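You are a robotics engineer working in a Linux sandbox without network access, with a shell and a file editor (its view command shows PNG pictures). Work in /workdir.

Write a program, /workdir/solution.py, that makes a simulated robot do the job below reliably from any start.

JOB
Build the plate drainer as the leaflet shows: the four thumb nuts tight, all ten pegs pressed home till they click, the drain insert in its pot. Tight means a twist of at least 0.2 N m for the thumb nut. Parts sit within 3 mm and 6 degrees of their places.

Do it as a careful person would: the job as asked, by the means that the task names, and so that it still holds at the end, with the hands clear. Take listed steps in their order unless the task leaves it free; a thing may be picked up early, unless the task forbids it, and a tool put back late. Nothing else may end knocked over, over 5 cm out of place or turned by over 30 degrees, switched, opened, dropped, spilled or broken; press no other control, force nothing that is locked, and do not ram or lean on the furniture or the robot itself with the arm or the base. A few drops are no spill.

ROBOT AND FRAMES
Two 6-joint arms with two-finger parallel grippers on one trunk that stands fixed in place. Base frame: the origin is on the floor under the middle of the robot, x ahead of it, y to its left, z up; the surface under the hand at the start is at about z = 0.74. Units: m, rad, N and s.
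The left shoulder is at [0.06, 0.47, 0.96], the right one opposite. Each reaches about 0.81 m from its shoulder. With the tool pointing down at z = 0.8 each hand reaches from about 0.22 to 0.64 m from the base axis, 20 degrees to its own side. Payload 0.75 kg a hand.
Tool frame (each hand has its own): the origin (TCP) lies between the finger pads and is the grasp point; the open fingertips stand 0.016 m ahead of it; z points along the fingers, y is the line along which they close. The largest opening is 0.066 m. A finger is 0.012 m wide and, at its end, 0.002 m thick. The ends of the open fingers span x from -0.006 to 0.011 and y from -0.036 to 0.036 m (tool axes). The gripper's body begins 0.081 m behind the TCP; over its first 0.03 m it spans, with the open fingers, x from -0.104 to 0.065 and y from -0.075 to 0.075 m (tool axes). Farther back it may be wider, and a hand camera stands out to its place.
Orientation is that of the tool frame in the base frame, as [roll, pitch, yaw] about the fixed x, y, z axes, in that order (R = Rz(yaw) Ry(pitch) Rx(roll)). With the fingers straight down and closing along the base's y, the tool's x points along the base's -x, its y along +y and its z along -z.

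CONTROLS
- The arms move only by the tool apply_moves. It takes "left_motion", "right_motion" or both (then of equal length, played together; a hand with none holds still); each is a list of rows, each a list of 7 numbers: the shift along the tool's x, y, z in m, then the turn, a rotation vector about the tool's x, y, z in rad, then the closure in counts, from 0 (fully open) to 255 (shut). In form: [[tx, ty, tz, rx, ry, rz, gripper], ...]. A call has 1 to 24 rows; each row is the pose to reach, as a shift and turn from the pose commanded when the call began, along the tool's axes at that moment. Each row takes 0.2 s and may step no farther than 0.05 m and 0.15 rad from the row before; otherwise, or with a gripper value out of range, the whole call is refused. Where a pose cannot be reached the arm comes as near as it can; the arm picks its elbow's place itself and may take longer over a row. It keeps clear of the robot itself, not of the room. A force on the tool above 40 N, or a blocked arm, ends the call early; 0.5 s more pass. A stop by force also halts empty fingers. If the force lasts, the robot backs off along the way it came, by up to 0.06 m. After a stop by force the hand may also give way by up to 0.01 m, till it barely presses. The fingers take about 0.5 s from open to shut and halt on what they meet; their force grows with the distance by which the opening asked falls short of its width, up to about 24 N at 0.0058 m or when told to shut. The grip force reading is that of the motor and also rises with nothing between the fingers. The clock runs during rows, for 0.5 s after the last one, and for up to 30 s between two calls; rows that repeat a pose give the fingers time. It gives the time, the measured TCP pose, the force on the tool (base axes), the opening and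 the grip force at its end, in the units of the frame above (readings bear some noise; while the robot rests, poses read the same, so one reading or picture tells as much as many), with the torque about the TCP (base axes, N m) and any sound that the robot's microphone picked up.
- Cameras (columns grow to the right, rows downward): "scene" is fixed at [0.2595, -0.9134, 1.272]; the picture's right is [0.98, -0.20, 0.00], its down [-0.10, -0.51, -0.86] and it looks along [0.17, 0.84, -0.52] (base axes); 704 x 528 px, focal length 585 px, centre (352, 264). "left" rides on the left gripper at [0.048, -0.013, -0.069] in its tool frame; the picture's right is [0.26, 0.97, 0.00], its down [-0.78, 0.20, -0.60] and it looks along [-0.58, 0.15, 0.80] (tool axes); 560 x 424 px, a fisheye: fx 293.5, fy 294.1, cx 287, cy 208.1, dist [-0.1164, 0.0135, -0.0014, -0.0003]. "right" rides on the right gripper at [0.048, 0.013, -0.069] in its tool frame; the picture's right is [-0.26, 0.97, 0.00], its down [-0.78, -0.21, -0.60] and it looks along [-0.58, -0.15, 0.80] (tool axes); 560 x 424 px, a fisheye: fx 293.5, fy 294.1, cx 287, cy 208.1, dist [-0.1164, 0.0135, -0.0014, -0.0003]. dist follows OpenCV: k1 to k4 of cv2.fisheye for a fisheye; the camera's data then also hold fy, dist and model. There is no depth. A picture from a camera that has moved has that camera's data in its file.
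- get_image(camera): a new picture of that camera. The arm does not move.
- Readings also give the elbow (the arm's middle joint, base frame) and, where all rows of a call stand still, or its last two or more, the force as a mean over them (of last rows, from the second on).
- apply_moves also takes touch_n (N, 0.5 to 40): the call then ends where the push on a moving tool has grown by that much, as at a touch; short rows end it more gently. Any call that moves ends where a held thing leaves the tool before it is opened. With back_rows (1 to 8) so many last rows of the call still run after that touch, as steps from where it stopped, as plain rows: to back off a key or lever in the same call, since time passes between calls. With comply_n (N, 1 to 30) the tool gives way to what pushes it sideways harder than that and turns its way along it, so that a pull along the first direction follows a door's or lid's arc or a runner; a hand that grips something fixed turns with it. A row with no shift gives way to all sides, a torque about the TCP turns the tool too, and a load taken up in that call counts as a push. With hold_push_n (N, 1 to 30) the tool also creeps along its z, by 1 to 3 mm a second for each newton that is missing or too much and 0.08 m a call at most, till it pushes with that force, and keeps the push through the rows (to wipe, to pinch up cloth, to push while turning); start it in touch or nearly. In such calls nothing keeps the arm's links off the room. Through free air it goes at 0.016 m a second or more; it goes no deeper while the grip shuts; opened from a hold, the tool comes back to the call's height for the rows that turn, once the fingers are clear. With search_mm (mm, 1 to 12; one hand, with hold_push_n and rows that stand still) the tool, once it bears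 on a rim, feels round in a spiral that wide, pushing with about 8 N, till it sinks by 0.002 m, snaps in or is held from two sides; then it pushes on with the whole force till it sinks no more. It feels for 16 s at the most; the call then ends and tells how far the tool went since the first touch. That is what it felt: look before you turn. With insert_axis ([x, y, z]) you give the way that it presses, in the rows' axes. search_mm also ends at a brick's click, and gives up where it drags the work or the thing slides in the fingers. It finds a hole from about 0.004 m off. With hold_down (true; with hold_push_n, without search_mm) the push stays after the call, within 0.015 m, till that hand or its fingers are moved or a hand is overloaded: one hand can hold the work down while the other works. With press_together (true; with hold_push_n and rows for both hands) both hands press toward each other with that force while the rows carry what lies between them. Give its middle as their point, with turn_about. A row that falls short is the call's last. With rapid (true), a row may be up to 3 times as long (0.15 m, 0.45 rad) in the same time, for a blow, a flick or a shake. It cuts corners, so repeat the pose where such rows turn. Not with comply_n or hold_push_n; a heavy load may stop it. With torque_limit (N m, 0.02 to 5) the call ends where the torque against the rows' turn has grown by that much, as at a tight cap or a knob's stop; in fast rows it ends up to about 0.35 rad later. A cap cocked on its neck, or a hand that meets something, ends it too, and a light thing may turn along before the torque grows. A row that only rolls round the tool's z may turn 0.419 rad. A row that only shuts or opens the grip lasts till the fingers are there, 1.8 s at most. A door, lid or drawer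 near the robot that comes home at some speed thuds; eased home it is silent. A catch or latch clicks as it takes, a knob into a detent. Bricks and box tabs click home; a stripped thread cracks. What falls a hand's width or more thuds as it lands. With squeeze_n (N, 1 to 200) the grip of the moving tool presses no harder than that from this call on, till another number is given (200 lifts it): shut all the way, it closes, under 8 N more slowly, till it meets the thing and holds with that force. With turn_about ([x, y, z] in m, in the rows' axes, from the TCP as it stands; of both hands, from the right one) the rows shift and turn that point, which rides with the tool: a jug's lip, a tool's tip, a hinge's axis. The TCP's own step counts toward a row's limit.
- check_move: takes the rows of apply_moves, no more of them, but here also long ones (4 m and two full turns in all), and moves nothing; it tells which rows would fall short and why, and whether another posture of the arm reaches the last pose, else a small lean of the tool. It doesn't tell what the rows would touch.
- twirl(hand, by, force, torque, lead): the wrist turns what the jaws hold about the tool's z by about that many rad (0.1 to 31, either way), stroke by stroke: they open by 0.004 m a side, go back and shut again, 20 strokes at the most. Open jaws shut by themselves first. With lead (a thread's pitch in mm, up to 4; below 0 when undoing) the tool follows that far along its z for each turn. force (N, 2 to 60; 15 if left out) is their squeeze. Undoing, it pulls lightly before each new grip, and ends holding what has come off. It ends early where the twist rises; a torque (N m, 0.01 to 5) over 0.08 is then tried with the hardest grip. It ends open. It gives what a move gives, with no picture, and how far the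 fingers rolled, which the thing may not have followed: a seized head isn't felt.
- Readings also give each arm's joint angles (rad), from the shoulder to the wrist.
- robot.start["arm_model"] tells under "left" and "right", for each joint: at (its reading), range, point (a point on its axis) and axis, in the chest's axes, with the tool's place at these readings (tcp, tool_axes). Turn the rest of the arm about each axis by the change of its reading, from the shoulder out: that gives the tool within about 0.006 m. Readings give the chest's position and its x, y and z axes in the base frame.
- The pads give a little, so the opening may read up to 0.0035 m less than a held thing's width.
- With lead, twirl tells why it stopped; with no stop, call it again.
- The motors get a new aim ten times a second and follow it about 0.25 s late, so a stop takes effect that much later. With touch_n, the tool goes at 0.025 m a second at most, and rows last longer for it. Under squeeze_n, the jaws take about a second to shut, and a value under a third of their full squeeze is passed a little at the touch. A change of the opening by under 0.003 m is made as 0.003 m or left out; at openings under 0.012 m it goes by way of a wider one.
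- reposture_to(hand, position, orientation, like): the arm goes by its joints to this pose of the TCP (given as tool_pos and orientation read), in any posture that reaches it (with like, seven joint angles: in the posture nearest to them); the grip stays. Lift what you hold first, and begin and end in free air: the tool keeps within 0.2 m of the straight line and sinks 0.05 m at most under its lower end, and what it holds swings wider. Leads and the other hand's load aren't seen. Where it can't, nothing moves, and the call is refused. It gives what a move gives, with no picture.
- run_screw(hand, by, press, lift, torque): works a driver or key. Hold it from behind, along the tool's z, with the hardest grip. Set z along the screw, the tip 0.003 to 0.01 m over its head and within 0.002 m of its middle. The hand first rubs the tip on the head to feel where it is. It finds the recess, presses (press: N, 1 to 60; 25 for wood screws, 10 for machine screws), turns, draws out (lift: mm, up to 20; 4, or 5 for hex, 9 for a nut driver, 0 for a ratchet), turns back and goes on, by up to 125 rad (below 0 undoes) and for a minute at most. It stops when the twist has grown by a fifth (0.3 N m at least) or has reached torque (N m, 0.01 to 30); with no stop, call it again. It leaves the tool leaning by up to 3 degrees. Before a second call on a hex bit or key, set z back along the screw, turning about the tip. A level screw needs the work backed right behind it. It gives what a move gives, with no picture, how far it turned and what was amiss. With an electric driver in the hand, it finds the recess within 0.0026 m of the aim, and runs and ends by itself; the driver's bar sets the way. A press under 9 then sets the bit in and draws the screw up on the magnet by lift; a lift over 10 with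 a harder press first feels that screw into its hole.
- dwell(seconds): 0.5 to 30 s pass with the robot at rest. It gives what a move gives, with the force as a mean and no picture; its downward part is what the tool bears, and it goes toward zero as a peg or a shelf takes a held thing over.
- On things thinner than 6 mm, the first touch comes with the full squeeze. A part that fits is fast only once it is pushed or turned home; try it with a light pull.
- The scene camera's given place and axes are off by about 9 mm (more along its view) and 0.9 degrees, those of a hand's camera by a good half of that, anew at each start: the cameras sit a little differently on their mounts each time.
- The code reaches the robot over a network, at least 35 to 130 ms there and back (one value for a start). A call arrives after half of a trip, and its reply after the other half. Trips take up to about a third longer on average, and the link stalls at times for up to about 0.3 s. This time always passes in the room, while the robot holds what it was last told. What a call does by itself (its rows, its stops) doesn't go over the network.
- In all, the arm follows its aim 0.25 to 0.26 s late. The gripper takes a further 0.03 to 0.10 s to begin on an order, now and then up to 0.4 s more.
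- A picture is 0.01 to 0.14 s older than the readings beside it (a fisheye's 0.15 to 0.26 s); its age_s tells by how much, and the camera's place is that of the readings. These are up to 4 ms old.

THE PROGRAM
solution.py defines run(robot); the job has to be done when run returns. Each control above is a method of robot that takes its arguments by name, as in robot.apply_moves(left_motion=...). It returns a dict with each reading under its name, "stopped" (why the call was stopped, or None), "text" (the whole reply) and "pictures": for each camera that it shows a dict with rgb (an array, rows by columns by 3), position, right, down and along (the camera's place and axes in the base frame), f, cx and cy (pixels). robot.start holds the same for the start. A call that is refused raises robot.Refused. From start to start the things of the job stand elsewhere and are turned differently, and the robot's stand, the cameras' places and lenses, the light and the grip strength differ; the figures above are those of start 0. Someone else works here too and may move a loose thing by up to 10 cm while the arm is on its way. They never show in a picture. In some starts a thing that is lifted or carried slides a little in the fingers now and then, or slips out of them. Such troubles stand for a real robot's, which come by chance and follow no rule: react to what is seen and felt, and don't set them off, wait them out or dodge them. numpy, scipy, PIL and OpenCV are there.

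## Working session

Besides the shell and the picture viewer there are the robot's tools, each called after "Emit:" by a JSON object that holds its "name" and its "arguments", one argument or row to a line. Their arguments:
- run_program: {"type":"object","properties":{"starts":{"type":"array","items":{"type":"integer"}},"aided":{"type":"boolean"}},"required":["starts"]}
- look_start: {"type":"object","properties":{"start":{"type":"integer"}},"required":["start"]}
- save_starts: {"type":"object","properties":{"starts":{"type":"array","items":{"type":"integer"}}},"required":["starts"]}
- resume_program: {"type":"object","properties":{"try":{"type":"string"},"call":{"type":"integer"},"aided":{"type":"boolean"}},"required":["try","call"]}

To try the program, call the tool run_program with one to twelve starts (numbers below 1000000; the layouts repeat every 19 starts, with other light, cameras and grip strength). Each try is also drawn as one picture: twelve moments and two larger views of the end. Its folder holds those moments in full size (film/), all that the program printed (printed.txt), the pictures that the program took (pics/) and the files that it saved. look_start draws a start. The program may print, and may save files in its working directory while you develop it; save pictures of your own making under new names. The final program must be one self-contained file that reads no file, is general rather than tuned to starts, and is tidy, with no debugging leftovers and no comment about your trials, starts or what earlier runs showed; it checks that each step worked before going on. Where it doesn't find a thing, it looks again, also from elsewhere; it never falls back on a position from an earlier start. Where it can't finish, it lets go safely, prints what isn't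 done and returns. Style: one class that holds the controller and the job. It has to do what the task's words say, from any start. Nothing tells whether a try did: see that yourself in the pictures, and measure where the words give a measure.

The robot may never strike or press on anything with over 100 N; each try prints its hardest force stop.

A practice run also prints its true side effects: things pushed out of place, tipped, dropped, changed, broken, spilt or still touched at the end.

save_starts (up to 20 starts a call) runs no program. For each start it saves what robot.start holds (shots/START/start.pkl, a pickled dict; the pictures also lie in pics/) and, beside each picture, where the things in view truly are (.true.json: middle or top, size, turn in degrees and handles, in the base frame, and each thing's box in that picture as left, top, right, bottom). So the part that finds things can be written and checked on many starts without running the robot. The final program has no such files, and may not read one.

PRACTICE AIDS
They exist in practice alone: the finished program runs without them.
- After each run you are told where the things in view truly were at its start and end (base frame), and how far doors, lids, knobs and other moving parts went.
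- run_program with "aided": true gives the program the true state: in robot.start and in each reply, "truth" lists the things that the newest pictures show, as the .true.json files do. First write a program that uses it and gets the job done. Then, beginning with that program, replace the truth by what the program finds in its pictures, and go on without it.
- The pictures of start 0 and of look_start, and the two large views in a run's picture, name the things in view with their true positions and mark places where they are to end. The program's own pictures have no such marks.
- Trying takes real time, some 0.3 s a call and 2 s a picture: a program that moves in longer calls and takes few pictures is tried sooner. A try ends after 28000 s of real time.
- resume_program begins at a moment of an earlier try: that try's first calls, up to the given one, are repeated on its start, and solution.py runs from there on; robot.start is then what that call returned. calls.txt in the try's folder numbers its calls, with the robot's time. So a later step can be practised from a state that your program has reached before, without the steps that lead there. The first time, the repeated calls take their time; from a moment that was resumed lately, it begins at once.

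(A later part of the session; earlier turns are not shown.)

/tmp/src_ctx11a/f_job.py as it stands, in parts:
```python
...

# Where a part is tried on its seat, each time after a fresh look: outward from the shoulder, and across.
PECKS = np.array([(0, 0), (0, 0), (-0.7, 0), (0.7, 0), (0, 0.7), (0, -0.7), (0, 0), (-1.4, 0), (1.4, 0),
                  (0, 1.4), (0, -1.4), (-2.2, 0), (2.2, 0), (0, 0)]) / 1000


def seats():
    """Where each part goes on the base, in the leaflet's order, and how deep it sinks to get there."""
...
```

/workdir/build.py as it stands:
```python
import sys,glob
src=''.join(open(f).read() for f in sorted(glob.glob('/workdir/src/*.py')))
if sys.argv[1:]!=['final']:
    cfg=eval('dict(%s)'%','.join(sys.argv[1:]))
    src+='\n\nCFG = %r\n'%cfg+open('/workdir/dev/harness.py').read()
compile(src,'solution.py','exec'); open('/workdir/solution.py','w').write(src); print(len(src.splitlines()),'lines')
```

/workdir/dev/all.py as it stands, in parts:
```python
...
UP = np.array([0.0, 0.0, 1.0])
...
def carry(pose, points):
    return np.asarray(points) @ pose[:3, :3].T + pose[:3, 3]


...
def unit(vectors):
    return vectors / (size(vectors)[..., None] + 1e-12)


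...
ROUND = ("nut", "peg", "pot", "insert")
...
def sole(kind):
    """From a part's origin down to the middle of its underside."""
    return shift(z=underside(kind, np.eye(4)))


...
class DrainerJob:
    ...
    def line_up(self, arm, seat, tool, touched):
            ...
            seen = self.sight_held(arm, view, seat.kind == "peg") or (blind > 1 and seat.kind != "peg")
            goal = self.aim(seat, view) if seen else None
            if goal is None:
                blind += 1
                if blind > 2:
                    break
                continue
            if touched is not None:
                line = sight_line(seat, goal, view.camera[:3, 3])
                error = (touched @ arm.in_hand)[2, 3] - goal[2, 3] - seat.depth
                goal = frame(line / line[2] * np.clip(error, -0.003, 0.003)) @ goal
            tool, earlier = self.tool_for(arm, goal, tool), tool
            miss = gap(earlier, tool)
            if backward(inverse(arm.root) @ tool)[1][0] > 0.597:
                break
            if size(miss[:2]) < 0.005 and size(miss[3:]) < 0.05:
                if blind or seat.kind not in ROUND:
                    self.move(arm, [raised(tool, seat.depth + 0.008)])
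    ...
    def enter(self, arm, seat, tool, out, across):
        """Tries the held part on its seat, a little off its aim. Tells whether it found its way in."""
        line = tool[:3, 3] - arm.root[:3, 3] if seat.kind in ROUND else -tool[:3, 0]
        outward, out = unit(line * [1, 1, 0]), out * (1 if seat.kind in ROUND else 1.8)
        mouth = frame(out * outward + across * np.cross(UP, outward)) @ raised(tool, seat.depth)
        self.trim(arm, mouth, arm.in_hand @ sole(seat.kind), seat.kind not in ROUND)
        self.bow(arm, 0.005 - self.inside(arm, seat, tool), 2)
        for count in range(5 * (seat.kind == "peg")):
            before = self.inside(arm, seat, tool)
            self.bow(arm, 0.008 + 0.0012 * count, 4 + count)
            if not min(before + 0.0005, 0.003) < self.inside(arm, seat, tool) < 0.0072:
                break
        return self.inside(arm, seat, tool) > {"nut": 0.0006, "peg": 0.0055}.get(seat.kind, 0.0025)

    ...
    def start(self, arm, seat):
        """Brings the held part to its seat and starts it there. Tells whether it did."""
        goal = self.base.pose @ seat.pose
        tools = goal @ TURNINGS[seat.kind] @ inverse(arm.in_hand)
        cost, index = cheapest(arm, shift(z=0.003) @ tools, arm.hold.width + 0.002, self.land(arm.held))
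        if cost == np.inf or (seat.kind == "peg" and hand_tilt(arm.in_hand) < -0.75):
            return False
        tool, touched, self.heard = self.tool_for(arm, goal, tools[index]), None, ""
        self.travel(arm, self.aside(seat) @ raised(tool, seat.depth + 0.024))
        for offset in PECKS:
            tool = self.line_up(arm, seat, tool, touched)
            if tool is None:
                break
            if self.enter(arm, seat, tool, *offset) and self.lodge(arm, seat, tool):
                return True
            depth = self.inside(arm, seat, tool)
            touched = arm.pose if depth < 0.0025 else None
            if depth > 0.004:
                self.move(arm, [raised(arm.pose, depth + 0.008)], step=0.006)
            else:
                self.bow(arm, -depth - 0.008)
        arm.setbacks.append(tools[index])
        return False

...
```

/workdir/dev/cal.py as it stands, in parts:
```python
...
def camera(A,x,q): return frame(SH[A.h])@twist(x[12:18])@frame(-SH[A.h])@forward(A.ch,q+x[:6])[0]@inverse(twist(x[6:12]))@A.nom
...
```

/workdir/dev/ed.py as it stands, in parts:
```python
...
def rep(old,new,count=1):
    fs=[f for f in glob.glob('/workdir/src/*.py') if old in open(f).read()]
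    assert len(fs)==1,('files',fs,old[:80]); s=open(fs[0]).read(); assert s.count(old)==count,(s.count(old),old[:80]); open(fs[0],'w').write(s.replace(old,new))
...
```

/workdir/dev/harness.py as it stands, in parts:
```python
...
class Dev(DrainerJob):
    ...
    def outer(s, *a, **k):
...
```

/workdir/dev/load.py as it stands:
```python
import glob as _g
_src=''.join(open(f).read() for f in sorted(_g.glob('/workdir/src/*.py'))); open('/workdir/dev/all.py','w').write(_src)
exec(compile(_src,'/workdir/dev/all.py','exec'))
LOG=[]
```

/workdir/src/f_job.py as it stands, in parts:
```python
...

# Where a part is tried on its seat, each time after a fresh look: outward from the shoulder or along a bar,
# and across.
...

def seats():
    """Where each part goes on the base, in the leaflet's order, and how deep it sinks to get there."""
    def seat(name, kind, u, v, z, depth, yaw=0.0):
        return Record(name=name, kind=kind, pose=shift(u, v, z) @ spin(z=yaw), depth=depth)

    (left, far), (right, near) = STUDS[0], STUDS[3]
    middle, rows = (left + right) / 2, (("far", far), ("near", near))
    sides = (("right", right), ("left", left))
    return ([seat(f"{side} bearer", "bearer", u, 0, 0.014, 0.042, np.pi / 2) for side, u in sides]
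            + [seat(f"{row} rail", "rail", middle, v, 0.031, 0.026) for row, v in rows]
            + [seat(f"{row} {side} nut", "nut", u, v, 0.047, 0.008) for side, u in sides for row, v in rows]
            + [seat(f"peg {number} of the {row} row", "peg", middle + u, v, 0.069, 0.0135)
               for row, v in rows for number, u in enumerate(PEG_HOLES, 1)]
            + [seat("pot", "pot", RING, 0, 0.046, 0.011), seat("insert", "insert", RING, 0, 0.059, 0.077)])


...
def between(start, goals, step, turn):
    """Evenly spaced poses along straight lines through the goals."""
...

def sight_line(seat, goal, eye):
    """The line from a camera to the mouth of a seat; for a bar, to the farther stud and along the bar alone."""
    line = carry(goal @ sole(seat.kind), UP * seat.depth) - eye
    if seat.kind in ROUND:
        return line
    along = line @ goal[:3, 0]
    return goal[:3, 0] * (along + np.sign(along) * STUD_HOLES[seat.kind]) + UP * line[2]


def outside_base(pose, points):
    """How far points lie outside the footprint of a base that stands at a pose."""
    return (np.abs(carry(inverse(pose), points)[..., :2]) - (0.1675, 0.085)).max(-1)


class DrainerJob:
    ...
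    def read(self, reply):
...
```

```bash
cd /workdir && cat > dev/e1.py <<'E'
exec(open('/workdir/dev/ed.py').read())
between('# Where a part is tried on its seat','\n\ndef seats','''# Where a part is tried on its seat, each time after a fresh look: outward from the shoulder, and across.
# A bar is tried along its length, away from the camera, since that is where a picture leaves most doubt.
PECKS = np.array([(0, 0), (0, 0), (-0.7, 0), (0.7, 0), (0, 0.7), (0, -0.7), (0, 0), (-1.4, 0), (1.4, 0),
                  (0, 1.4), (0, -1.4), (-2.2, 0), (2.2, 0), (0, 0)]) / 1000
BAR_PECKS = np.outer([-0.4, -0.4, -1.5, 0.7, -0.4, -2.7, -1.5, -3.9, 1.8, -0.4, -2.7, -5.1, -3.9, 0.7, 3], (0.001, 0))
''')
between('def sight_line(','def outside_base(','')
rep('''                line = sight_line(seat, goal, view.camera[:3, 3])
''','''                line = carry(goal @ sole(seat.kind), UP * seat.depth) - view.camera[:3, 3]
''')
rep('''        outward, out = unit(line * [1, 1, 0]), out * (1 if seat.kind in ROUND else 1.8)
''','''        outward = unit(line * [1, 1, 0])
''')
rep('''        for offset in PECKS:
''','''        for offset in PECKS if seat.kind in ROUND else BAR_PECKS:
''')
rep('''            touched = arm.pose if depth < 0.0025 else None
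''','''            touched = arm.pose if depth < 0.0025 and seat.kind in ROUND else None
''')
E
python3 dev/e1.py && sed -n 18,28p src/f_job.py && timeout 550 ./py dev/off.py 2>&1 | tail -30 | cut -c1-200
```

```text
STIFFNESS = np.array([100.0, 250.0, 230.0, 40.0, 130.0, 10.0])
DEAD = np.array([1.0, 1.2, 2.0, 3.0, 3.0, 3.0]) / 1000
ROLL_LIMIT = 2.85

# Where a part is tried on its seat, each time after a fresh look: outward from the shoulder, and across.
# A bar is tried along its length, away from the camera, since that is where a picture leaves most doubt.
PECKS = np.array([(0, 0), (0, 0), (-0.7, 0), (0.7, 0), (0, 0.7), (0, -0.7), (0, 0), (-1.4, 0), (1.4, 0),
                  (0, 1.4), (0, -1.4), (-2.2, 0), (2.2, 0), (0, 0)]) / 1000
BAR_PECKS = np.outer([-0.4, -0.4, -1.5, 0.7, -0.4, -2.7, -1.5, -3.9, 1.8, -0.4, -2.7, -5.1, -3.9, 0.7, 3], (0.001, 0))


19(0) base y-39 picks 16 worst 0.0 7s FAIL the base could not be drawn near
20(1) base y-11 picks 16 worst 1.5 4s FAIL the base could not be drawn near
21(2) base y-52 picks 16 worst 0.0 4s FAIL the base could not be drawn near
22(3) base y76 picks 16 worst 0.0 4s FAIL the base could not be drawn near
23(4) base y-1 picks 16 worst 0.0 7s FAIL the base could not be drawn near
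24(5) base y-61 picks 16 worst 2.4 6s FAIL the base could not be drawn near
25(6) base y-13 picks 16 worst 0.0 4s FAIL the base could not be drawn near
26(7) base y-26 picks 16 worst 0.7 6s FAIL the base could not be drawn near
27(8) base y-51 picks 16 worst 1.8 6s FAIL the base could not be drawn near
28(9) base y11 picks 16 worst 0.0 4s FAIL the base could not be drawn near
29(10) base y1 picks 16 worst 0.6 7s FAIL the base could not be drawn near
30(11) base y3 picks 16 worst 2.1 6s FAIL the base could not be drawn near
31(12) base y43 picks 16 worst 0.0 4s FAIL the base could not be drawn near
33(14) base y62 picks 16 worst 0.0 7s FAIL the base could not be drawn near
34(15) base y-44 picks 16 worst 0.0 4s FAIL the base could not be drawn near
35(16) base y-49 picks 16 worst 1.0 5s FAIL the base could not be drawn near
36(17) base y50 picks 16 worst 0.0 6s FAIL the base could not be drawn near
37(18) base y-39 picks 16 worst 1.9 6s FAIL the base could not be drawn near
38(0) base y-39 picks 16 worst 0.0 6s FAIL the base could not be drawn near
39(1) base y-11 picks 16 worst 0.6 4s FAIL the base could not be drawn near
40(2) base y-51 picks 16 worst 0.0 5s FAIL the base could not be drawn near
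41(3) base y74 picks 16 worst 0.0 4s FAIL the base could not be drawn near
42(4) base y0 picks 16 worst 0.1 8s FAIL the base could not be drawn near
43(5) base y-61 picks 16 worst 1.3 8s FAIL the base could not be drawn near
46(8) base y-49 picks 16 worst 1.7 10s FAIL the base could not be drawn near
49(11) base y1 picks 16 worst 3.0 11s FAIL the base could not be drawn near
```

```bash
cd /workdir && grep -n "def pick" -A8 dev/off.py
```

```text
12:    def pick(s,thing,way):
13-        s.out.append('  pick %s %s l%d %s a%.2f c%.1f'%(thing.kind,thing.pose[:3,3],np.degrees(lean(thing.pose)),desc(way.arm,thing.pose@way.tool),way.grip.family[1],way.cost)); a=way.arm; a.held,a.hold,a.in_hand=thing,way.grip,way.held; s.n+=1; s.worst=max(s.worst,way.cost)
14-    def put_down(s,arm,rel,rest):
15-        s.out[-1]+=' -> put %s l%d/%d %s'%(rest[:3,3],np.degrees(lean(rel)),np.degrees(lean(rest)),desc(arm,rel@inverse(arm.in_hand))); arm.held.pose=rest; arm.held=None
16-    def fit_in(s,arm,seat,ends):
17-        goal=s.base.pose@seat.pose; tools=shift(z=.003)@goal@TURNINGS[seat.kind]@inverse(arm.in_hand); c,i=cheapest(arm,tools,arm.hold.width+.002,s.land(arm.held))
18-        s.out[-1]+=' => %s %s c%.1f'%(seat.name,desc(arm,tools[i]),c); arm.held.pose=goal; arm.held=None
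19-    def screw(s,*a): return True
20-    press=check=screw
```

```bash
cd /workdir && sed -i '13s/$/; return True/' dev/off.py && timeout 570 ./py dev/off.py 2>&1 | tail -30 | cut -c1-200; python3 build.py
```

```text
19(0) base y-15 picks 23 worst 3.4 4s
20(1) base y-15 picks 24 worst 3.4 4s
21(2) base y-27 picks 25 worst 5.6 5s
22(3) base y22 picks 26 worst 5.6 5s
23(4) base y-15 picks 26 worst 3.2 6s
24(5) base y-29 picks 24 worst 5.3 5s
25(6) base y-15 picks 24 worst 5.7 4s
26(7) base y-15 picks 23 worst 3.3 4s
27(8) base y-31 picks 26 worst 3.9 6s
28(9) base y-15 picks 24 worst 3.5 4s
29(10) base y-15 picks 23 worst 4.3 4s
30(11) base y-15 picks 25 worst 4.2 5s
31(12) base y20 picks 24 worst 5.4 4s
33(14) base y16 picks 25 worst 7.3 5s
34(15) base y-15 picks 24 worst 6.3 4s
35(16) base y-15 picks 25 worst 3.3 5s
36(17) base y20 picks 25 worst 5.3 5s
37(18) base y-21 picks 24 worst 3.0 4s
38(0) base y-15 picks 23 worst 3.4 4s
39(1) base y-15 picks 24 worst 3.2 4s
40(2) base y-29 picks 24 worst 8.4 4s
41(3) base y22 picks 26 worst 5.6 5s
42(4) base y-15 picks 26 worst 3.3 6s
43(5) base y-29 picks 24 worst 3.7 5s
46(8) base y-29 picks 26 worst 3.1 6s
49(11) base y-15 picks 25 worst 4.3 5s
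2149 lines
```

Emit:
{"name": "run_program", "arguments": {
  "starts": [44,45,48,51]
}}

```text
start 44: the program ran to its end; ended at 1540 s after 1017 calls; force stops 0; side effects: none; picture: runs/047_start44/film.png
truly, at the start (base frame, m): drainer base middle [0.522, -0.017, 0.764], turned -88.0 degrees; short bearer middle [0.344, 0.207, 0.758], turned -90.0 degrees; peg rail middle [0.485, 0.305, 0.759], turned 0.0 degrees; short bearer middle [0.656, 0.253, 0.756], turned 13.0 degrees; peg rail middle [0.544, 0.441, 0.749], turned -6.0 degrees; cutlery pot middle [0.661, -0.342, 0.786], turned 23.0 degrees; drain insert middle [0.423, -0.465, 0.79], turned 161.0 degrees; thumb nut middle [0.311, -0.39, 0.747], turned 129.0 degrees; thumb nut middle [0.31, -0.218, 0.747], turned 68.0 degrees; thumb nut middle [0.303, -0.121, 0.747], turned -123.0 degrees; thumb nut middle [0.339, -0.282, 0.757], turned -21.0 degrees; plate peg middle [0.425, -0.229, 0.792], turned -90.0 degrees; plate peg middle [0.425, -0.267, 0.792], turned -90.0 degrees; plate peg middle [0.425, -0.305, 0.792], turned -90.0 degrees; plate peg middle [0.425, -0.343, 0.792], turned -90.0 degrees; plate peg middle [0.425, -0.381, 0.792], turned -90.0 degrees
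truly, at the end (base frame, m): drainer base middle [0.359, -0.011, 0.764], turned -96.0 degrees; short bearer middle [0.374, 0.13, 0.754], turned 174.0 degrees; peg rail middle [0.407, 0.022, 0.771], turned -96.0 degrees; short bearer middle [0.351, -0.077, 0.754], turned -6.0 degrees; peg rail middle [0.318, 0.032, 0.771], turned -96.0 degrees; cutlery pot middle [0.345, -0.136, 0.786], turned -178.0 degrees; drain insert middle [0.345, -0.137, 0.8], turned -145.0 degrees; thumb nut middle [0.419, 0.125, 0.787], turned 157.0 degrees; thumb nut middle [0.307, -0.072, 0.787], turned 67.0 degrees; thumb nut middle [0.329, 0.135, 0.787], turned 55.0 degrees; thumb nut middle [0.397, -0.081, 0.787], turned -34.0 degrees; plate peg middle [0.411, 0.055, 0.809], turned 68.0 degrees; plate peg middle [0.325, 0.096, 0.809], turned 82.0 degrees; plate peg middle [0.318, 0.031, 0.809], turned -67.0 degrees; plate peg middle [0.314, -0.001, 0.809], turned -37.0 degrees; plate peg middle [0.31, -0.033, 0.809], turned -50.0 degrees
calls 1017 sim 1540 wall 2715

start 45: the program ran to its end; ended at 1450 s after 919 calls; force stops 1, the hardest at 40 N; side effects: none; picture: runs/047_start45/film.png
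truly, at the start (base frame, m): drainer base middle [0.534, -0.034, 0.764], turned -91.0 degrees; short bearer middle [0.339, 0.007, 0.748], turned 137.0 degrees; peg rail middle [0.485, 0.282, 0.759], turned -11.0 degrees; short bearer middle [0.551, 0.203, 0.758], turned -11.0 degrees; peg rail middle [0.549, 0.413, 0.756], turned 113.0 degrees; cutlery pot middle [0.354, -0.526, 0.78], turned 93.0 degrees; drain insert middle [0.452, -0.506, 0.79], turned 30.0 degrees; thumb nut middle [0.304, -0.284, 0.747], turned 81.0 degrees; thumb nut middle [0.293, -0.365, 0.747], turned 138.0 degrees; thumb nut middle [0.649, -0.322, 0.751], turned 2.0 degrees; thumb nut middle [0.593, -0.243, 0.749], turned -9.0 degrees; plate peg middle [0.425, -0.279, 0.792], turned -90.0 degrees; plate peg middle [0.425, -0.317, 0.792], turned -90.0 degrees; plate peg middle [0.425, -0.355, 0.792], turned -90.0 degrees; plate peg middle [0.425, -0.393, 0.792], turned -90.0 degrees; plate peg middle [0.425, -0.431, 0.792], turned -90.0 degrees
truly, at the end (base frame, m): drainer base middle [0.363, -0.011, 0.764], turned -97.0 degrees; short bearer middle [0.354, -0.077, 0.754], turned 173.0 degrees; peg rail middle [0.323, 0.033, 0.771], turned -97.0 degrees; short bearer middle [0.381, 0.13, 0.754], turned -7.0 degrees; peg rail middle [0.412, 0.022, 0.771], turned -97.0 degrees; cutlery pot middle [0.348, -0.136, 0.786], turned 160.0 degrees; drain insert middle [0.349, -0.135, 0.8], turned 84.0 degrees; thumb nut middle [0.4, -0.082, 0.787], turned 66.0 degrees; thumb nut middle [0.31, -0.071, 0.787], turned 129.0 degrees; thumb nut middle [0.337, 0.136, 0.787], turned 23.0 degrees; thumb nut middle [0.426, 0.124, 0.787], turned -130.0 degrees; plate peg middle [0.323, 0.032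, 0.809], turned -66.0 degrees; plate peg middle [0.318, 0.001, 0.809], turned -53.0 degrees; plate peg middle [0.314, -0.032, 0.809], turned -50.0 degrees; plate peg middle [0.327, 0.064, 0.809], turned -171.0 degrees; plate peg middle [0.331, 0.097, 0.809], turned -156.0 degrees
calls 919 sim 1450 wall 2583

start 48: the program ran to its end; ended at 2057 s after 1282 calls; force stops 0; side effects: none; picture: runs/047_start48/film.png
truly, at the start (base frame, m): drainer base middle [0.52, 0.0, 0.764], turned -90.0 degrees; short bearer middle [0.329, 0.115, 0.748], turned -124.0 degrees; peg rail middle [0.476, 0.315, 0.759], turned 8.0 degrees; short bearer middle [0.651, 0.288, 0.756], turned 7.0 degrees; peg rail middle [0.549, 0.409, 0.759], turned -174.0 degrees; cutlery pot middle [0.415, -0.443, 0.78], turned 87.0 degrees; drain insert middle [0.671, -0.306, 0.794], turned 107.0 degrees; thumb nut middle [0.558, -0.195, 0.749], turned 85.0 degrees; thumb nut middle [0.538, -0.288, 0.757], turned -21.0 degrees; thumb nut middle [0.306, -0.317, 0.747], turned 23.0 degrees; thumb nut middle [0.354, -0.443, 0.747], turned 104.0 degrees; plate peg middle [0.425, -0.229, 0.792], turned -90.0 degrees; plate peg middle [0.425, -0.267, 0.792], turned -90.0 degrees; plate peg middle [0.425, -0.305, 0.792], turned -90.0 degrees; plate peg middle [0.425, -0.343, 0.792], turned -90.0 degrees; plate peg middle [0.425, -0.381, 0.792], turned -90.0 degrees
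truly, at the end (base frame, m): drainer base middle [0.373, -0.012, 0.764], turned -91.0 degrees; short bearer middle [0.372, -0.078, 0.754], turned 179.0 degrees; peg rail middle [0.418, 0.025, 0.771], turned -91.0 degrees; short bearer middle [0.375, 0.13, 0.754], turned 179.0 degrees; peg rail middle [0.329, 0.027, 0.771], turned 89.0 degrees; cutlery pot middle [0.371, -0.139, 0.786], turned 131.0 degrees; drain insert middle [0.564, -0.326, 0.8], turned 30.0 degrees; thumb nut middle [0.33, 0.13, 0.787], turned 105.0 degrees; thumb nut middle [0.417, -0.079, 0.787], turned -75.0 degrees; thumb nut middle [0.42, 0.129, 0.787], turned -157.0 degrees; thumb nut middle [0.327, -0.078, 0.787], turned 129.0 degrees; plate peg middle [0.419, 0.089, 0.809], turned 146.0 degrees; plate peg middle [0.329, 0.059, 0.809], turned -60.0 degrees; plate peg middle [0.329, 0.026, 0.809], turned -30.0 degrees; plate peg middle [0.327, -0.038, 0.809], turned -61.0 degrees; plate peg middle [0.328, -0.005, 0.809], turned 30.0 degrees
Stopped: a insert was not found. Not done: insert
calls 1282 sim 2057 wall 3395

start 51: the program ran to its end; ended at 1496 s after 953 calls; force stops 0; side effects: none; picture: runs/047_start51/film.png
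truly, at the start (base frame, m): drainer base middle [0.463, -0.013, 0.764], turned -94.0 degrees; short bearer middle [0.306, 0.195, 0.758], turned 68.0 degrees; peg rail middle [0.425, 0.297, 0.759], turned 4.0 degrees; short bearer middle [0.386, 0.434, 0.753], turned -151.0 degrees; peg rail middle [0.42, 0.362, 0.759], turned 4.0 degrees; cutlery pot middle [0.54, -0.271, 0.79], turned 106.0 degrees; drain insert middle [0.618, -0.357, 0.794], turned -56.0 degrees; thumb nut middle [0.355, -0.434, 0.747], turned -122.0 degrees; thumb nut middle [0.266, -0.293, 0.747], turned 28.0 degrees; thumb nut middle [0.271, -0.118, 0.747], turned 19.0 degrees; thumb nut middle [0.474, -0.425, 0.747], turned 155.0 degrees; plate peg middle [0.375, -0.229, 0.792], turned -90.0 degrees; plate peg middle [0.375, -0.267, 0.792], turned -90.0 degrees; plate peg middle [0.375, -0.305, 0.792], turned -90.0 degrees; plate peg middle [0.375, -0.343, 0.792], turned -90.0 degrees; plate peg middle [0.375, -0.381, 0.792], turned -90.0 degrees
truly, at the end (base frame, m): drainer base middle [0.354, -0.011, 0.764], turned -97.0 degrees; short bearer middle [0.345, -0.076, 0.754], turned -7.0 degrees; peg rail middle [0.403, 0.022, 0.771], turned 83.0 degrees; short bearer middle [0.372, 0.13, 0.754], turned 173.0 degrees; peg rail middle [0.314, 0.033, 0.771], turned -97.0 degrees; cutlery pot middle [0.339, -0.136, 0.786], turned -97.0 degrees; drain insert middle [0.339, -0.136, 0.8], turned -144.0 degrees; thumb nut middle [0.416, 0.124, 0.787], turned 92.0 degrees; thumb nut middle [0.301, -0.071, 0.787], turned -98.0 degrees; thumb nut middle [0.39, -0.082, 0.787], turned -150.0 degrees; thumb nut middle [0.327, 0.136, 0.787], turned 128.0 degrees; plate peg middle [0.399, -0.01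, 0.809], turned -96.0 degrees; plate peg middle [0.322, 0.096, 0.809], turned 82.0 degrees; plate peg middle [0.314, 0.033, 0.809], turned -8.0 degrees; plate peg middle [0.305, -0.031, 0.809], turned -52.0 degrees; plate peg middle [0.309, 0.001, 0.809], turned -97.0 degrees
calls 953 sim 1496 wall 2555
```

```bash
cd /workdir && dev/sm 047; dev/lg 047_start48 'install insert' 90 170
```

```text
== 047_start44
[42] bring_base: RESTAGE R0.00 !sight_loose SEARCH RESTAGE R0.00 RESTAGE L0.00 d 102s | [90] right bearer: L-0.75---+ 61s | [135] left bearer: L0.00+ 25s | [153] far rail: L-0.26--+ 40s | [183] near rail: L0.00--+ 49s | [221] far right nut: R0.00+.......t. 129s | [299] near right nut: R0.00+.......t. 150s | [384] far left nut: RESTAGE R0.00 L0.00+.......tt. 163s | [481] near left nut: RESTAGE R-0.26 L0.00+.......tt. 165s | [585] pf1: R-0.52+<snap> 56s | [620] pf2: R-0.52-+<snap> 58s | [656] pf3: R-0.52--+<snap> 67s | [704] pf4: R-0.26-+<snap> 49s | [740] pf5: R-0.26--+<snap> 55s | [785] pn1: R-0.52-+<snap> 60s | [824] pn2: R-0.26--+<snap> 54s | [864] pn3: R-0.26+<snap> 41s | [895] pn4: R-0.26+<snap> 40s | [925] pn5: R0.00<snap>+ 30s | [946] pot: R-0.75-----+ 57s | [994] insert: R0.00+ 37s
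== 047_start45
[42] bring_base: RESTAGE R0.00 d 62s | [71] right bearer: R0.00+ 34s | [92] left bearer: L0.00-+ 43s | [122] far rail: L-0.26+ 38s | [147] near rail: L0.00+ 29s | [167] far right nut: R0.00+.......t. 139s | [244] near right nut: R0.00+.......t. 142s | [321] far left nut: RESTAGE R-0.26 L0.00+.......t. 148s | [408] near left nut: RESTAGE R-1.10 L0.00+.......t. 154s | [500] pf1: R-0.68+<snap> 57s | [534] pf2: R-0.52-+{580  (left hand): the force on the tool passed i}<snap> 83s | [591] pf3: R-0.52-----+<snap> 92s | [661] pf4: R-0.26+<snap> 40s | [690] pf5: R-0.26+<snap> 54s | [730] pn1: R-0.52-+<snap> 57s | [767] pn2: R-0.52+<snap> 50s | [799] pn3: R-0.26+<snap> 38s | [826] pn4: R-0.26+<snap> 37s | [852] pn5: R0.00+<snap> 39s | [880] pot: R0.00+ 26s | [898] insert: R0.00+ 34s
== 047_start48
[42] bring_base: RESTAGE R-0.52 d 68s | [73] right bearer: R-0.26-+ 41s | [101] left bearer: L0.52+ 39s | [124] far rail: L-0.26{132  (left hand): the held thing left the tool; } SEARCH L-0.26+ 57s | [161] near rail: L0.00--+ 43s | [192] far right nut: R0.00---------+.......t. 234s | [361] near right nut: R0.00-+.....t..t. 156s | [456] far left nut: RESTAGE R-0.26 L0.00+.......t. 154s | [546] near left nut: RESTAGE R-0.26 L0.00+ !standing. FINDBASE SEARCH. !standing. FINDBASE SEARCH. !standing. FINDBASE SEARCH. !standing. FINDBASE SEARCH....t. 395s | [746] pf1: R-0.52---+<snap> 96s | [819] pf2: R-0.52+<snap> 56s | [852] pf3: R-0.52-+<snap> 65s | [899] pf4: R-0.26+<snap> 39s | [929] pf5: R-0.26+<snap> 41s | [959] pn1: R-0.52+<snap> 52s | [993] pn2: R-0.26+<snap> 52s | [1030] pn3: R-0.26+<snap> 39s | [1059] pn4: R0.00------+<snap> 87s | [1129] pn5: R0.00--+<snap> 57s | [1175] pot: R0.00+ 27s | [1195] insert: R-0.75 LU ASIDE !sight_loose SEARCH 206s
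== 047_start51
[42] bring_base: RESTAGE L0.00 d 52s | [71] right bearer: L-0.75 !sight_loose SEARCH L-0.75+ 62s | [104] left bearer: L0.00+ 28s | [124] far rail: L-0.26+ 30s | [144] near rail: L0.00{150  (left hand): the held thing left the tool; } SEARCH L0.00{164  (left hand): the held thing left the tool; } SEARCH L0.00+ 74s | [189] far right nut: R0.00+.......t. 143s | [275] near right nut: R0.00+.......t. 137s | [353] far left nut: RESTAGE R0.26 L0.00+ !standing. FINDBASE SEARCH.......t. 216s | [472] near left nut: RESTAGE R0.66 L0.00+.......t. 170s | [569] pf1: R-0.52---+<snap> 81s | [628] pf2: R-0.52-+<snap> 60s | [666] pf3: R-0.26-+<snap> 47s | [702] pf4: R-0.26+<snap> 36s | [730] pf5: R-0.26-+<snap> 44s | [766] pn1: R-0.52+<snap> 55s | [802] pn2: R-0.26+<snap> 40s | [831] pn3: R-0.26+<snap> 35s | [857] pn4: R0.00+<snap> 34s | [882] pn5: R0.00+<snap> 34s | [908] pot: R0.00+ 30s | [928] insert: R-0.52+ 38s
> install insert
> pick insert@(674.6,-307.2,796.8) l15 right a-0.75 r0.0 o33 c2.6
#1196 1854.5 R16 (684.3,-310.0,890.2) s0.559 q-0.05 F[-14,-2,0] Tz0.04 w66.0 e(-1.2,-1.1,2.0) 020200
- sight_loose insert@(674.6,-307.2,796.8) l15 = None [2 fits s0.59 n96 d(-5.2,0.7,-0.1) r(-17.7,-63.0,2.9)]
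#1198 1855.9 R3 (677.4,-305.4,881.9) s0.540 q-0.05 F[15,3,-2] Tz0.05 w33.0 e(0.2,1.8,5.1) 202001
#1199 1856.9 R2 (676.7,-307.5,874.4) s0.540 q-0.05 F[-12,-3,0] Tz0.04 w33.0 e(-0.5,-0.3,-2.4) 021111
#1200 1858.3 R4 (677.1,-307.9,846.8) s0.536 q-0.06 F[2,0,3] Tz-0.01 w33.0 e(-0.1,-0.7,0.0) 122200
#1201 1859.2 R1 (676.0,-308.0,846.4) s0.536 q-0.05 F[-6,-1,-2] Tz0.00 w14.4
#1202 1860.8 R5 (676.4,-308.1,876.3) s0.539 q-0.04 F[0,0,-5] Tz-0.01 w14.4 e(0.4,-0.2,4.9) 100022
> fit_in right insert
> start right insert
#1203 1865.5 R20 (368.4,-135.5,949.3) s0.531 q2.22 F[1,0,3] Tz-0.03 w14.4
#1204 1866.9 R4 (368.0,-136.0,949.1) s0.531 q2.23 F[1,-1,2] Tz-0.02 w14.4 e(-2.2,-1.4,-0.8) 222022
> line_up right insert (370.2,-134.6,848.9)l42 None
#1205 1868.3 R4 (369.8,-134.5,936.6) s0.529 q2.24 F[-1,0,2] Tz-0.01 w14.4 e(-0.4,0.2,-0.4) 022102
- sight_held right False = True [9 fits s0.45 n151 d(0.6,0.2,0.9) r(-0.8,3.9,-0.2)]
- sight_base  = None [4 fits s0.00 n0 d(0.0,0.0,0.0) r(0.0,0.0,0.0)]
- aim insert = None [7 fits s0.91 n2 d(-1.8,-126.5,46.0) r(0.0,-0.1,-0.0)]
#1207 1870.0 R4 (369.8,-134.7,950.0) s0.532 q2.23 F[5,10,-2] Tz-0.01 w14.4 e(-0.4,-0.1,1.1) 102002
- sight_held right False = True [9 fits s0.50 n148 d(-0.1,0.4,0.2) r(4.3,1.7,-5.9)]
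- sight_base  = None [4 fits s0.00 n0 d(0.0,0.0,0.0) r(0.0,0.0,0.0)]
- aim insert = None [7 fits s0.00 n0 d(0.0,0.0,0.0) r(0.0,0.0,0.0)]
#1209 1871.6 R4 (369.5,-134.1,962.3) s0.535 q2.21 F[6,12,0] Tz0.03 w14.4 e(-0.7,0.5,1.3) 102000
- sight_held right False = True [9 fits s0.58 n150 d(-0.1,-0.1,0.1) r(3.0,-3.2,-3.2)]
- sight_base  = None [4 fits s0.00 n0 d(0.0,0.0,0.0) r(0.0,0.0,0.0)]
- aim insert = None [7 fits s0.00 n0 d(0.0,0.0,0.0) r(0.0,0.0,0.0)]
> set_aside right
> put_down right (564.0,-324.0,799.3)l0 (564.0,-324.0,799.3)l0
#1211 1875.4 R14 (559.1,-323.6,872.0) s0.509 q2.00 F[-5,-3,2] Tz-0.03 w14.4 e(-1.7,-3.0,-3.4) 022002
- sight_held right = True [9 fits s0.45 n149 d(0.1,-0.1,-0.2) r(0.6,-5.2,-2.4)]
#1213 1877.1 R4 (561.5,-320.4,851.5) s0.509 q2.03 F[-5,-2,2] Tz-0.02 w14.4 e(0.5,0.4,1.1) 220002
#1214 1877.9 R1 (561.5,-321.0,851.2) s0.509 q2.03 F[5,4,-2] Tz-0.00 w31.4
#1215 1879.5 R5 (554.5,-312.7,893.7) s0.513 q1.97 F[3,0,-5] Tz-0.04 w31.4 e(-1.9,-0.5,1.5) 200220
- sight_loose insert@(564.6,-323.5,799.3) l0 = ASTRAY [5 fits s0.37 n98 d(-0.0,-2.3,-0.7) r(-0.3,-1.1,0.4)]
> search insert [ 0.5646 -0.3235  0.7993]
#1217 1882.8 R12 (564.3,-323.0,903.3) s0.504 q1.56 F[12,4,-1] Tz-0.01 w66.0 e(-0.3,0.5,3.3) 002200
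#1219 1887.2 R18 (565.9,-323.0,901.1) s0.505 q0.07 F[0,-1,2] Tz0.06 w66.0 e(1.3,0.5,1.1) 220010
#1221 1891.5 R18 (563.1,-323.6,901.5) s0.503 q-1.43 F[11,3,-1] Tz0.01 w66.0 e(-1.5,-0.1,1.5) 102110
#1223 1898.1 R20 (558.0,-416.2,902.9) s0.480 q0.73 F[7,2,-3] Tz-0.07 w66.0
#1224 1900.9 R11 (551.6,-450.5,902.9) s0.472 q1.57 F[11,1,0] Tz0.01 w66.0 e(-0.4,-0.5,2.9) 002102
#1226 1905.3 R18 (552.7,-449.4,900.4) s0.473 q0.07 F[0,-1,2] Tz0.07 w66.0 e(0.7,0.6,0.4) 120110
#1228 1909.7 R18 (551.3,-449.6,900.2) s0.473 q-1.44 F[6,1,0] Tz0.02 w66.0 e(-0.7,0.4,0.2) 111020
#1230 1916.6 R20 (546.0,-187.3,900.8) s0.540 q1.27 F[-10,-6,-2] Tz-0.02 w66.0
#1231 1918.4 R6 (538.0,-158.6,899.8) s0.548 q1.56 F[-11,-7,-2] Tz-0.03 w66.0 e(-0.7,0.0,-0.2) 220122
#1233 1922.8 R18 (538.7,-158.2,900.8) s0.548 q0.07 F[-6,-3,-3] Tz-0.06 w66.0 e(-0.0,0.4,0.8) 111110
#1235 1927.2 R18 (538.3,-159.1,899.4) s0.547 q-1.43 F[1,0,0] Tz0.03 w66.0 e(-0.4,-0.5,-0.6) 112100
#1237 1934.5 R20 (467.7,-372.4,919.1) s0.409 q0.57 F[9,2,-1] Tz0.06 w66.0
#1238 1937.8 R13 (380.8,-449.0,898.8) s0.313 q1.58 F[2,2,2] Tz-0.04 w66.0 e(-1.2,1.0,-1.2) 022102
#1240 1942.1 R18 (382.2,-451.3,900.3) s0.315 q0.07 F[1,1,-4] Tz0.05 w66.0 e(0.2,-1.3,0.3) 010110
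#1242 1946.5 R18 (381.1,-448.8,900.5) s0.315 q-1.43 F[0,0,-1] Tz0.01 w66.0 e(-0.9,1.2,0.5) 211110
#1244 1953.8 R20 (381.5,-150.7,899.7) s0.434 q1.56 F[-6,-6,-1] Tz0.01 w66.0
#1245 1955.2 R4 (380.8,-149.2,899.9) s0.435 q1.57 F[-3,-4,-1] Tz0.01 w66.0 e(-1.2,0.8,-0.1) 220122
#1247 1959.8 R18 (383.2,-149.3,902.4) s0.437 q0.07 F[-1,0,-1] Tz-0.03 w66.0 e(1.2,0.7,2.4) 010110
#1249 1964.1 R18 (381.7,-149.7,900.5) s0.435 q-1.44 F[4,4,1] Tz-0.00 w66.0 e(-0.3,0.3,0.5) 112100
#1251 1971.4 R20 (288.5,-420.3,1020.2) s0.350 q0.27 F[6,1,1] Tz-0.04 w66.0
#1252 1972.8 R4 (287.9,-420.5,1020.1) s0.350 q0.28 F[5,1,1] Tz-0.03 w66.0 e(-2.1,-0.5,0.1) 002122
#1253 1977.5 L20 (537.2,157.1,905.1) s0.548 q1.60 F[-1,0,3] Tz-0.04 w66.0
#1254 1978.9 L3 (537.0,157.1,898.3) s0.548 q1.61 F[-1,0,2] Tz-0.01 w66.0 e(-1.6,-1.5,-1.7) 022002
#1256 1983.3 L18 (540.1,159.0,904.4) s0.548 q0.10 F[9,-6,0] Tz0.06 w66.0 e(1.5,0.4,4.4) 200110
#1258 1987.7 L18 (538.0,157.7,896.6) s0.548 q-1.39 F[3,-2,2] Tz0.04 w66.0 e(-0.6,-0.9,-3.4) 022110
#1260 1995.5 L20 (428.7,143.2,904.5) s0.473 q0.76 F[8,-7,-1] Tz-0.04 w66.0
#1261 1998.3 L11 (383.2,148.7,901.8) s0.437 q1.61 F[7,-7,-2] Tz-0.03 w66.0 e(1.2,-1.3,1.8) 002102
#1263 2002.7 L18 (382.1,150.3,900.7) s0.436 q0.11 F[4,-4,1] Tz0.07 w66.0 e(0.1,0.3,0.7) 112110
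#1265 2007.0 L18 (382.1,150.2,898.8) s0.436 q-1.39 F[-3,4,2] Tz0.05 w66.0 e(0.1,0.2,-1.2) 121110
#1267 2015.0 L20 (552.4,449.1,901.3) s0.474 q1.60 F[-6,0,0] Tz-0.04 w66.0
#1268 2016.4 L4 (552.6,449.6,901.3) s0.475 q1.60 F[-4,0,1] Tz-0.00 w66.0 e(0.6,-0.4,1.3) 220122
#1270 2020.8 L18 (552.6,451.1,899.4) s0.473 q0.10 F[3,0,0] Tz0.03 w66.0 e(0.6,1.1,-0.6) 212100
#1272 2025.1 L18 (552.0,449.2,900.0) s0.473 q-1.39 F[0,0,-2] Tz0.05 w66.0 e(0.0,-0.8,-0.0) 011120
#1274 2032.9 L20 (428.3,449.5,908.1) s0.359 q0.86 F[10,0,-1] Tz0.06 w66.0
#1275 2035.5 L10 (382.5,449.8,899.2) s0.315 q1.61 F[-2,0,2] Tz-0.06 w66.0 e(0.5,-0.2,-0.8) 022102
#1277 2039.9 L18 (382.7,451.3,901.1) s0.315 q0.11 F[3,-1,-3] Tz0.03 w66.0 e(0.7,1.3,1.1) 201110
#1279 2044.3 L18 (382.5,448.9,900.6) s0.316 q-1.39 F[-4,1,1] Tz-0.02 w66.0 e(0.5,-1.1,0.6) 021110
> retire left
#1281 2054.7 L18 (290.2,420.4,1020.8) s0.352 q-0.10 F[4,0,-1] Tz-0.01 w66.0 e(0.2,0.4,0.8) 002222
> retire right
#1282 2056.8 R7 (289.2,-419.6,1019.2) s0.351 q0.27 F[-1,0,2] Tz-0.00 w66.0 e(-0.8,0.4,-0.8) 122100
```

```bash
cd /workdir && ./py dev/ov.py 047_start48 1197 1206 1216 1218 1220 1222 -c 3 -s 0.55
```

```text
(no output)
```

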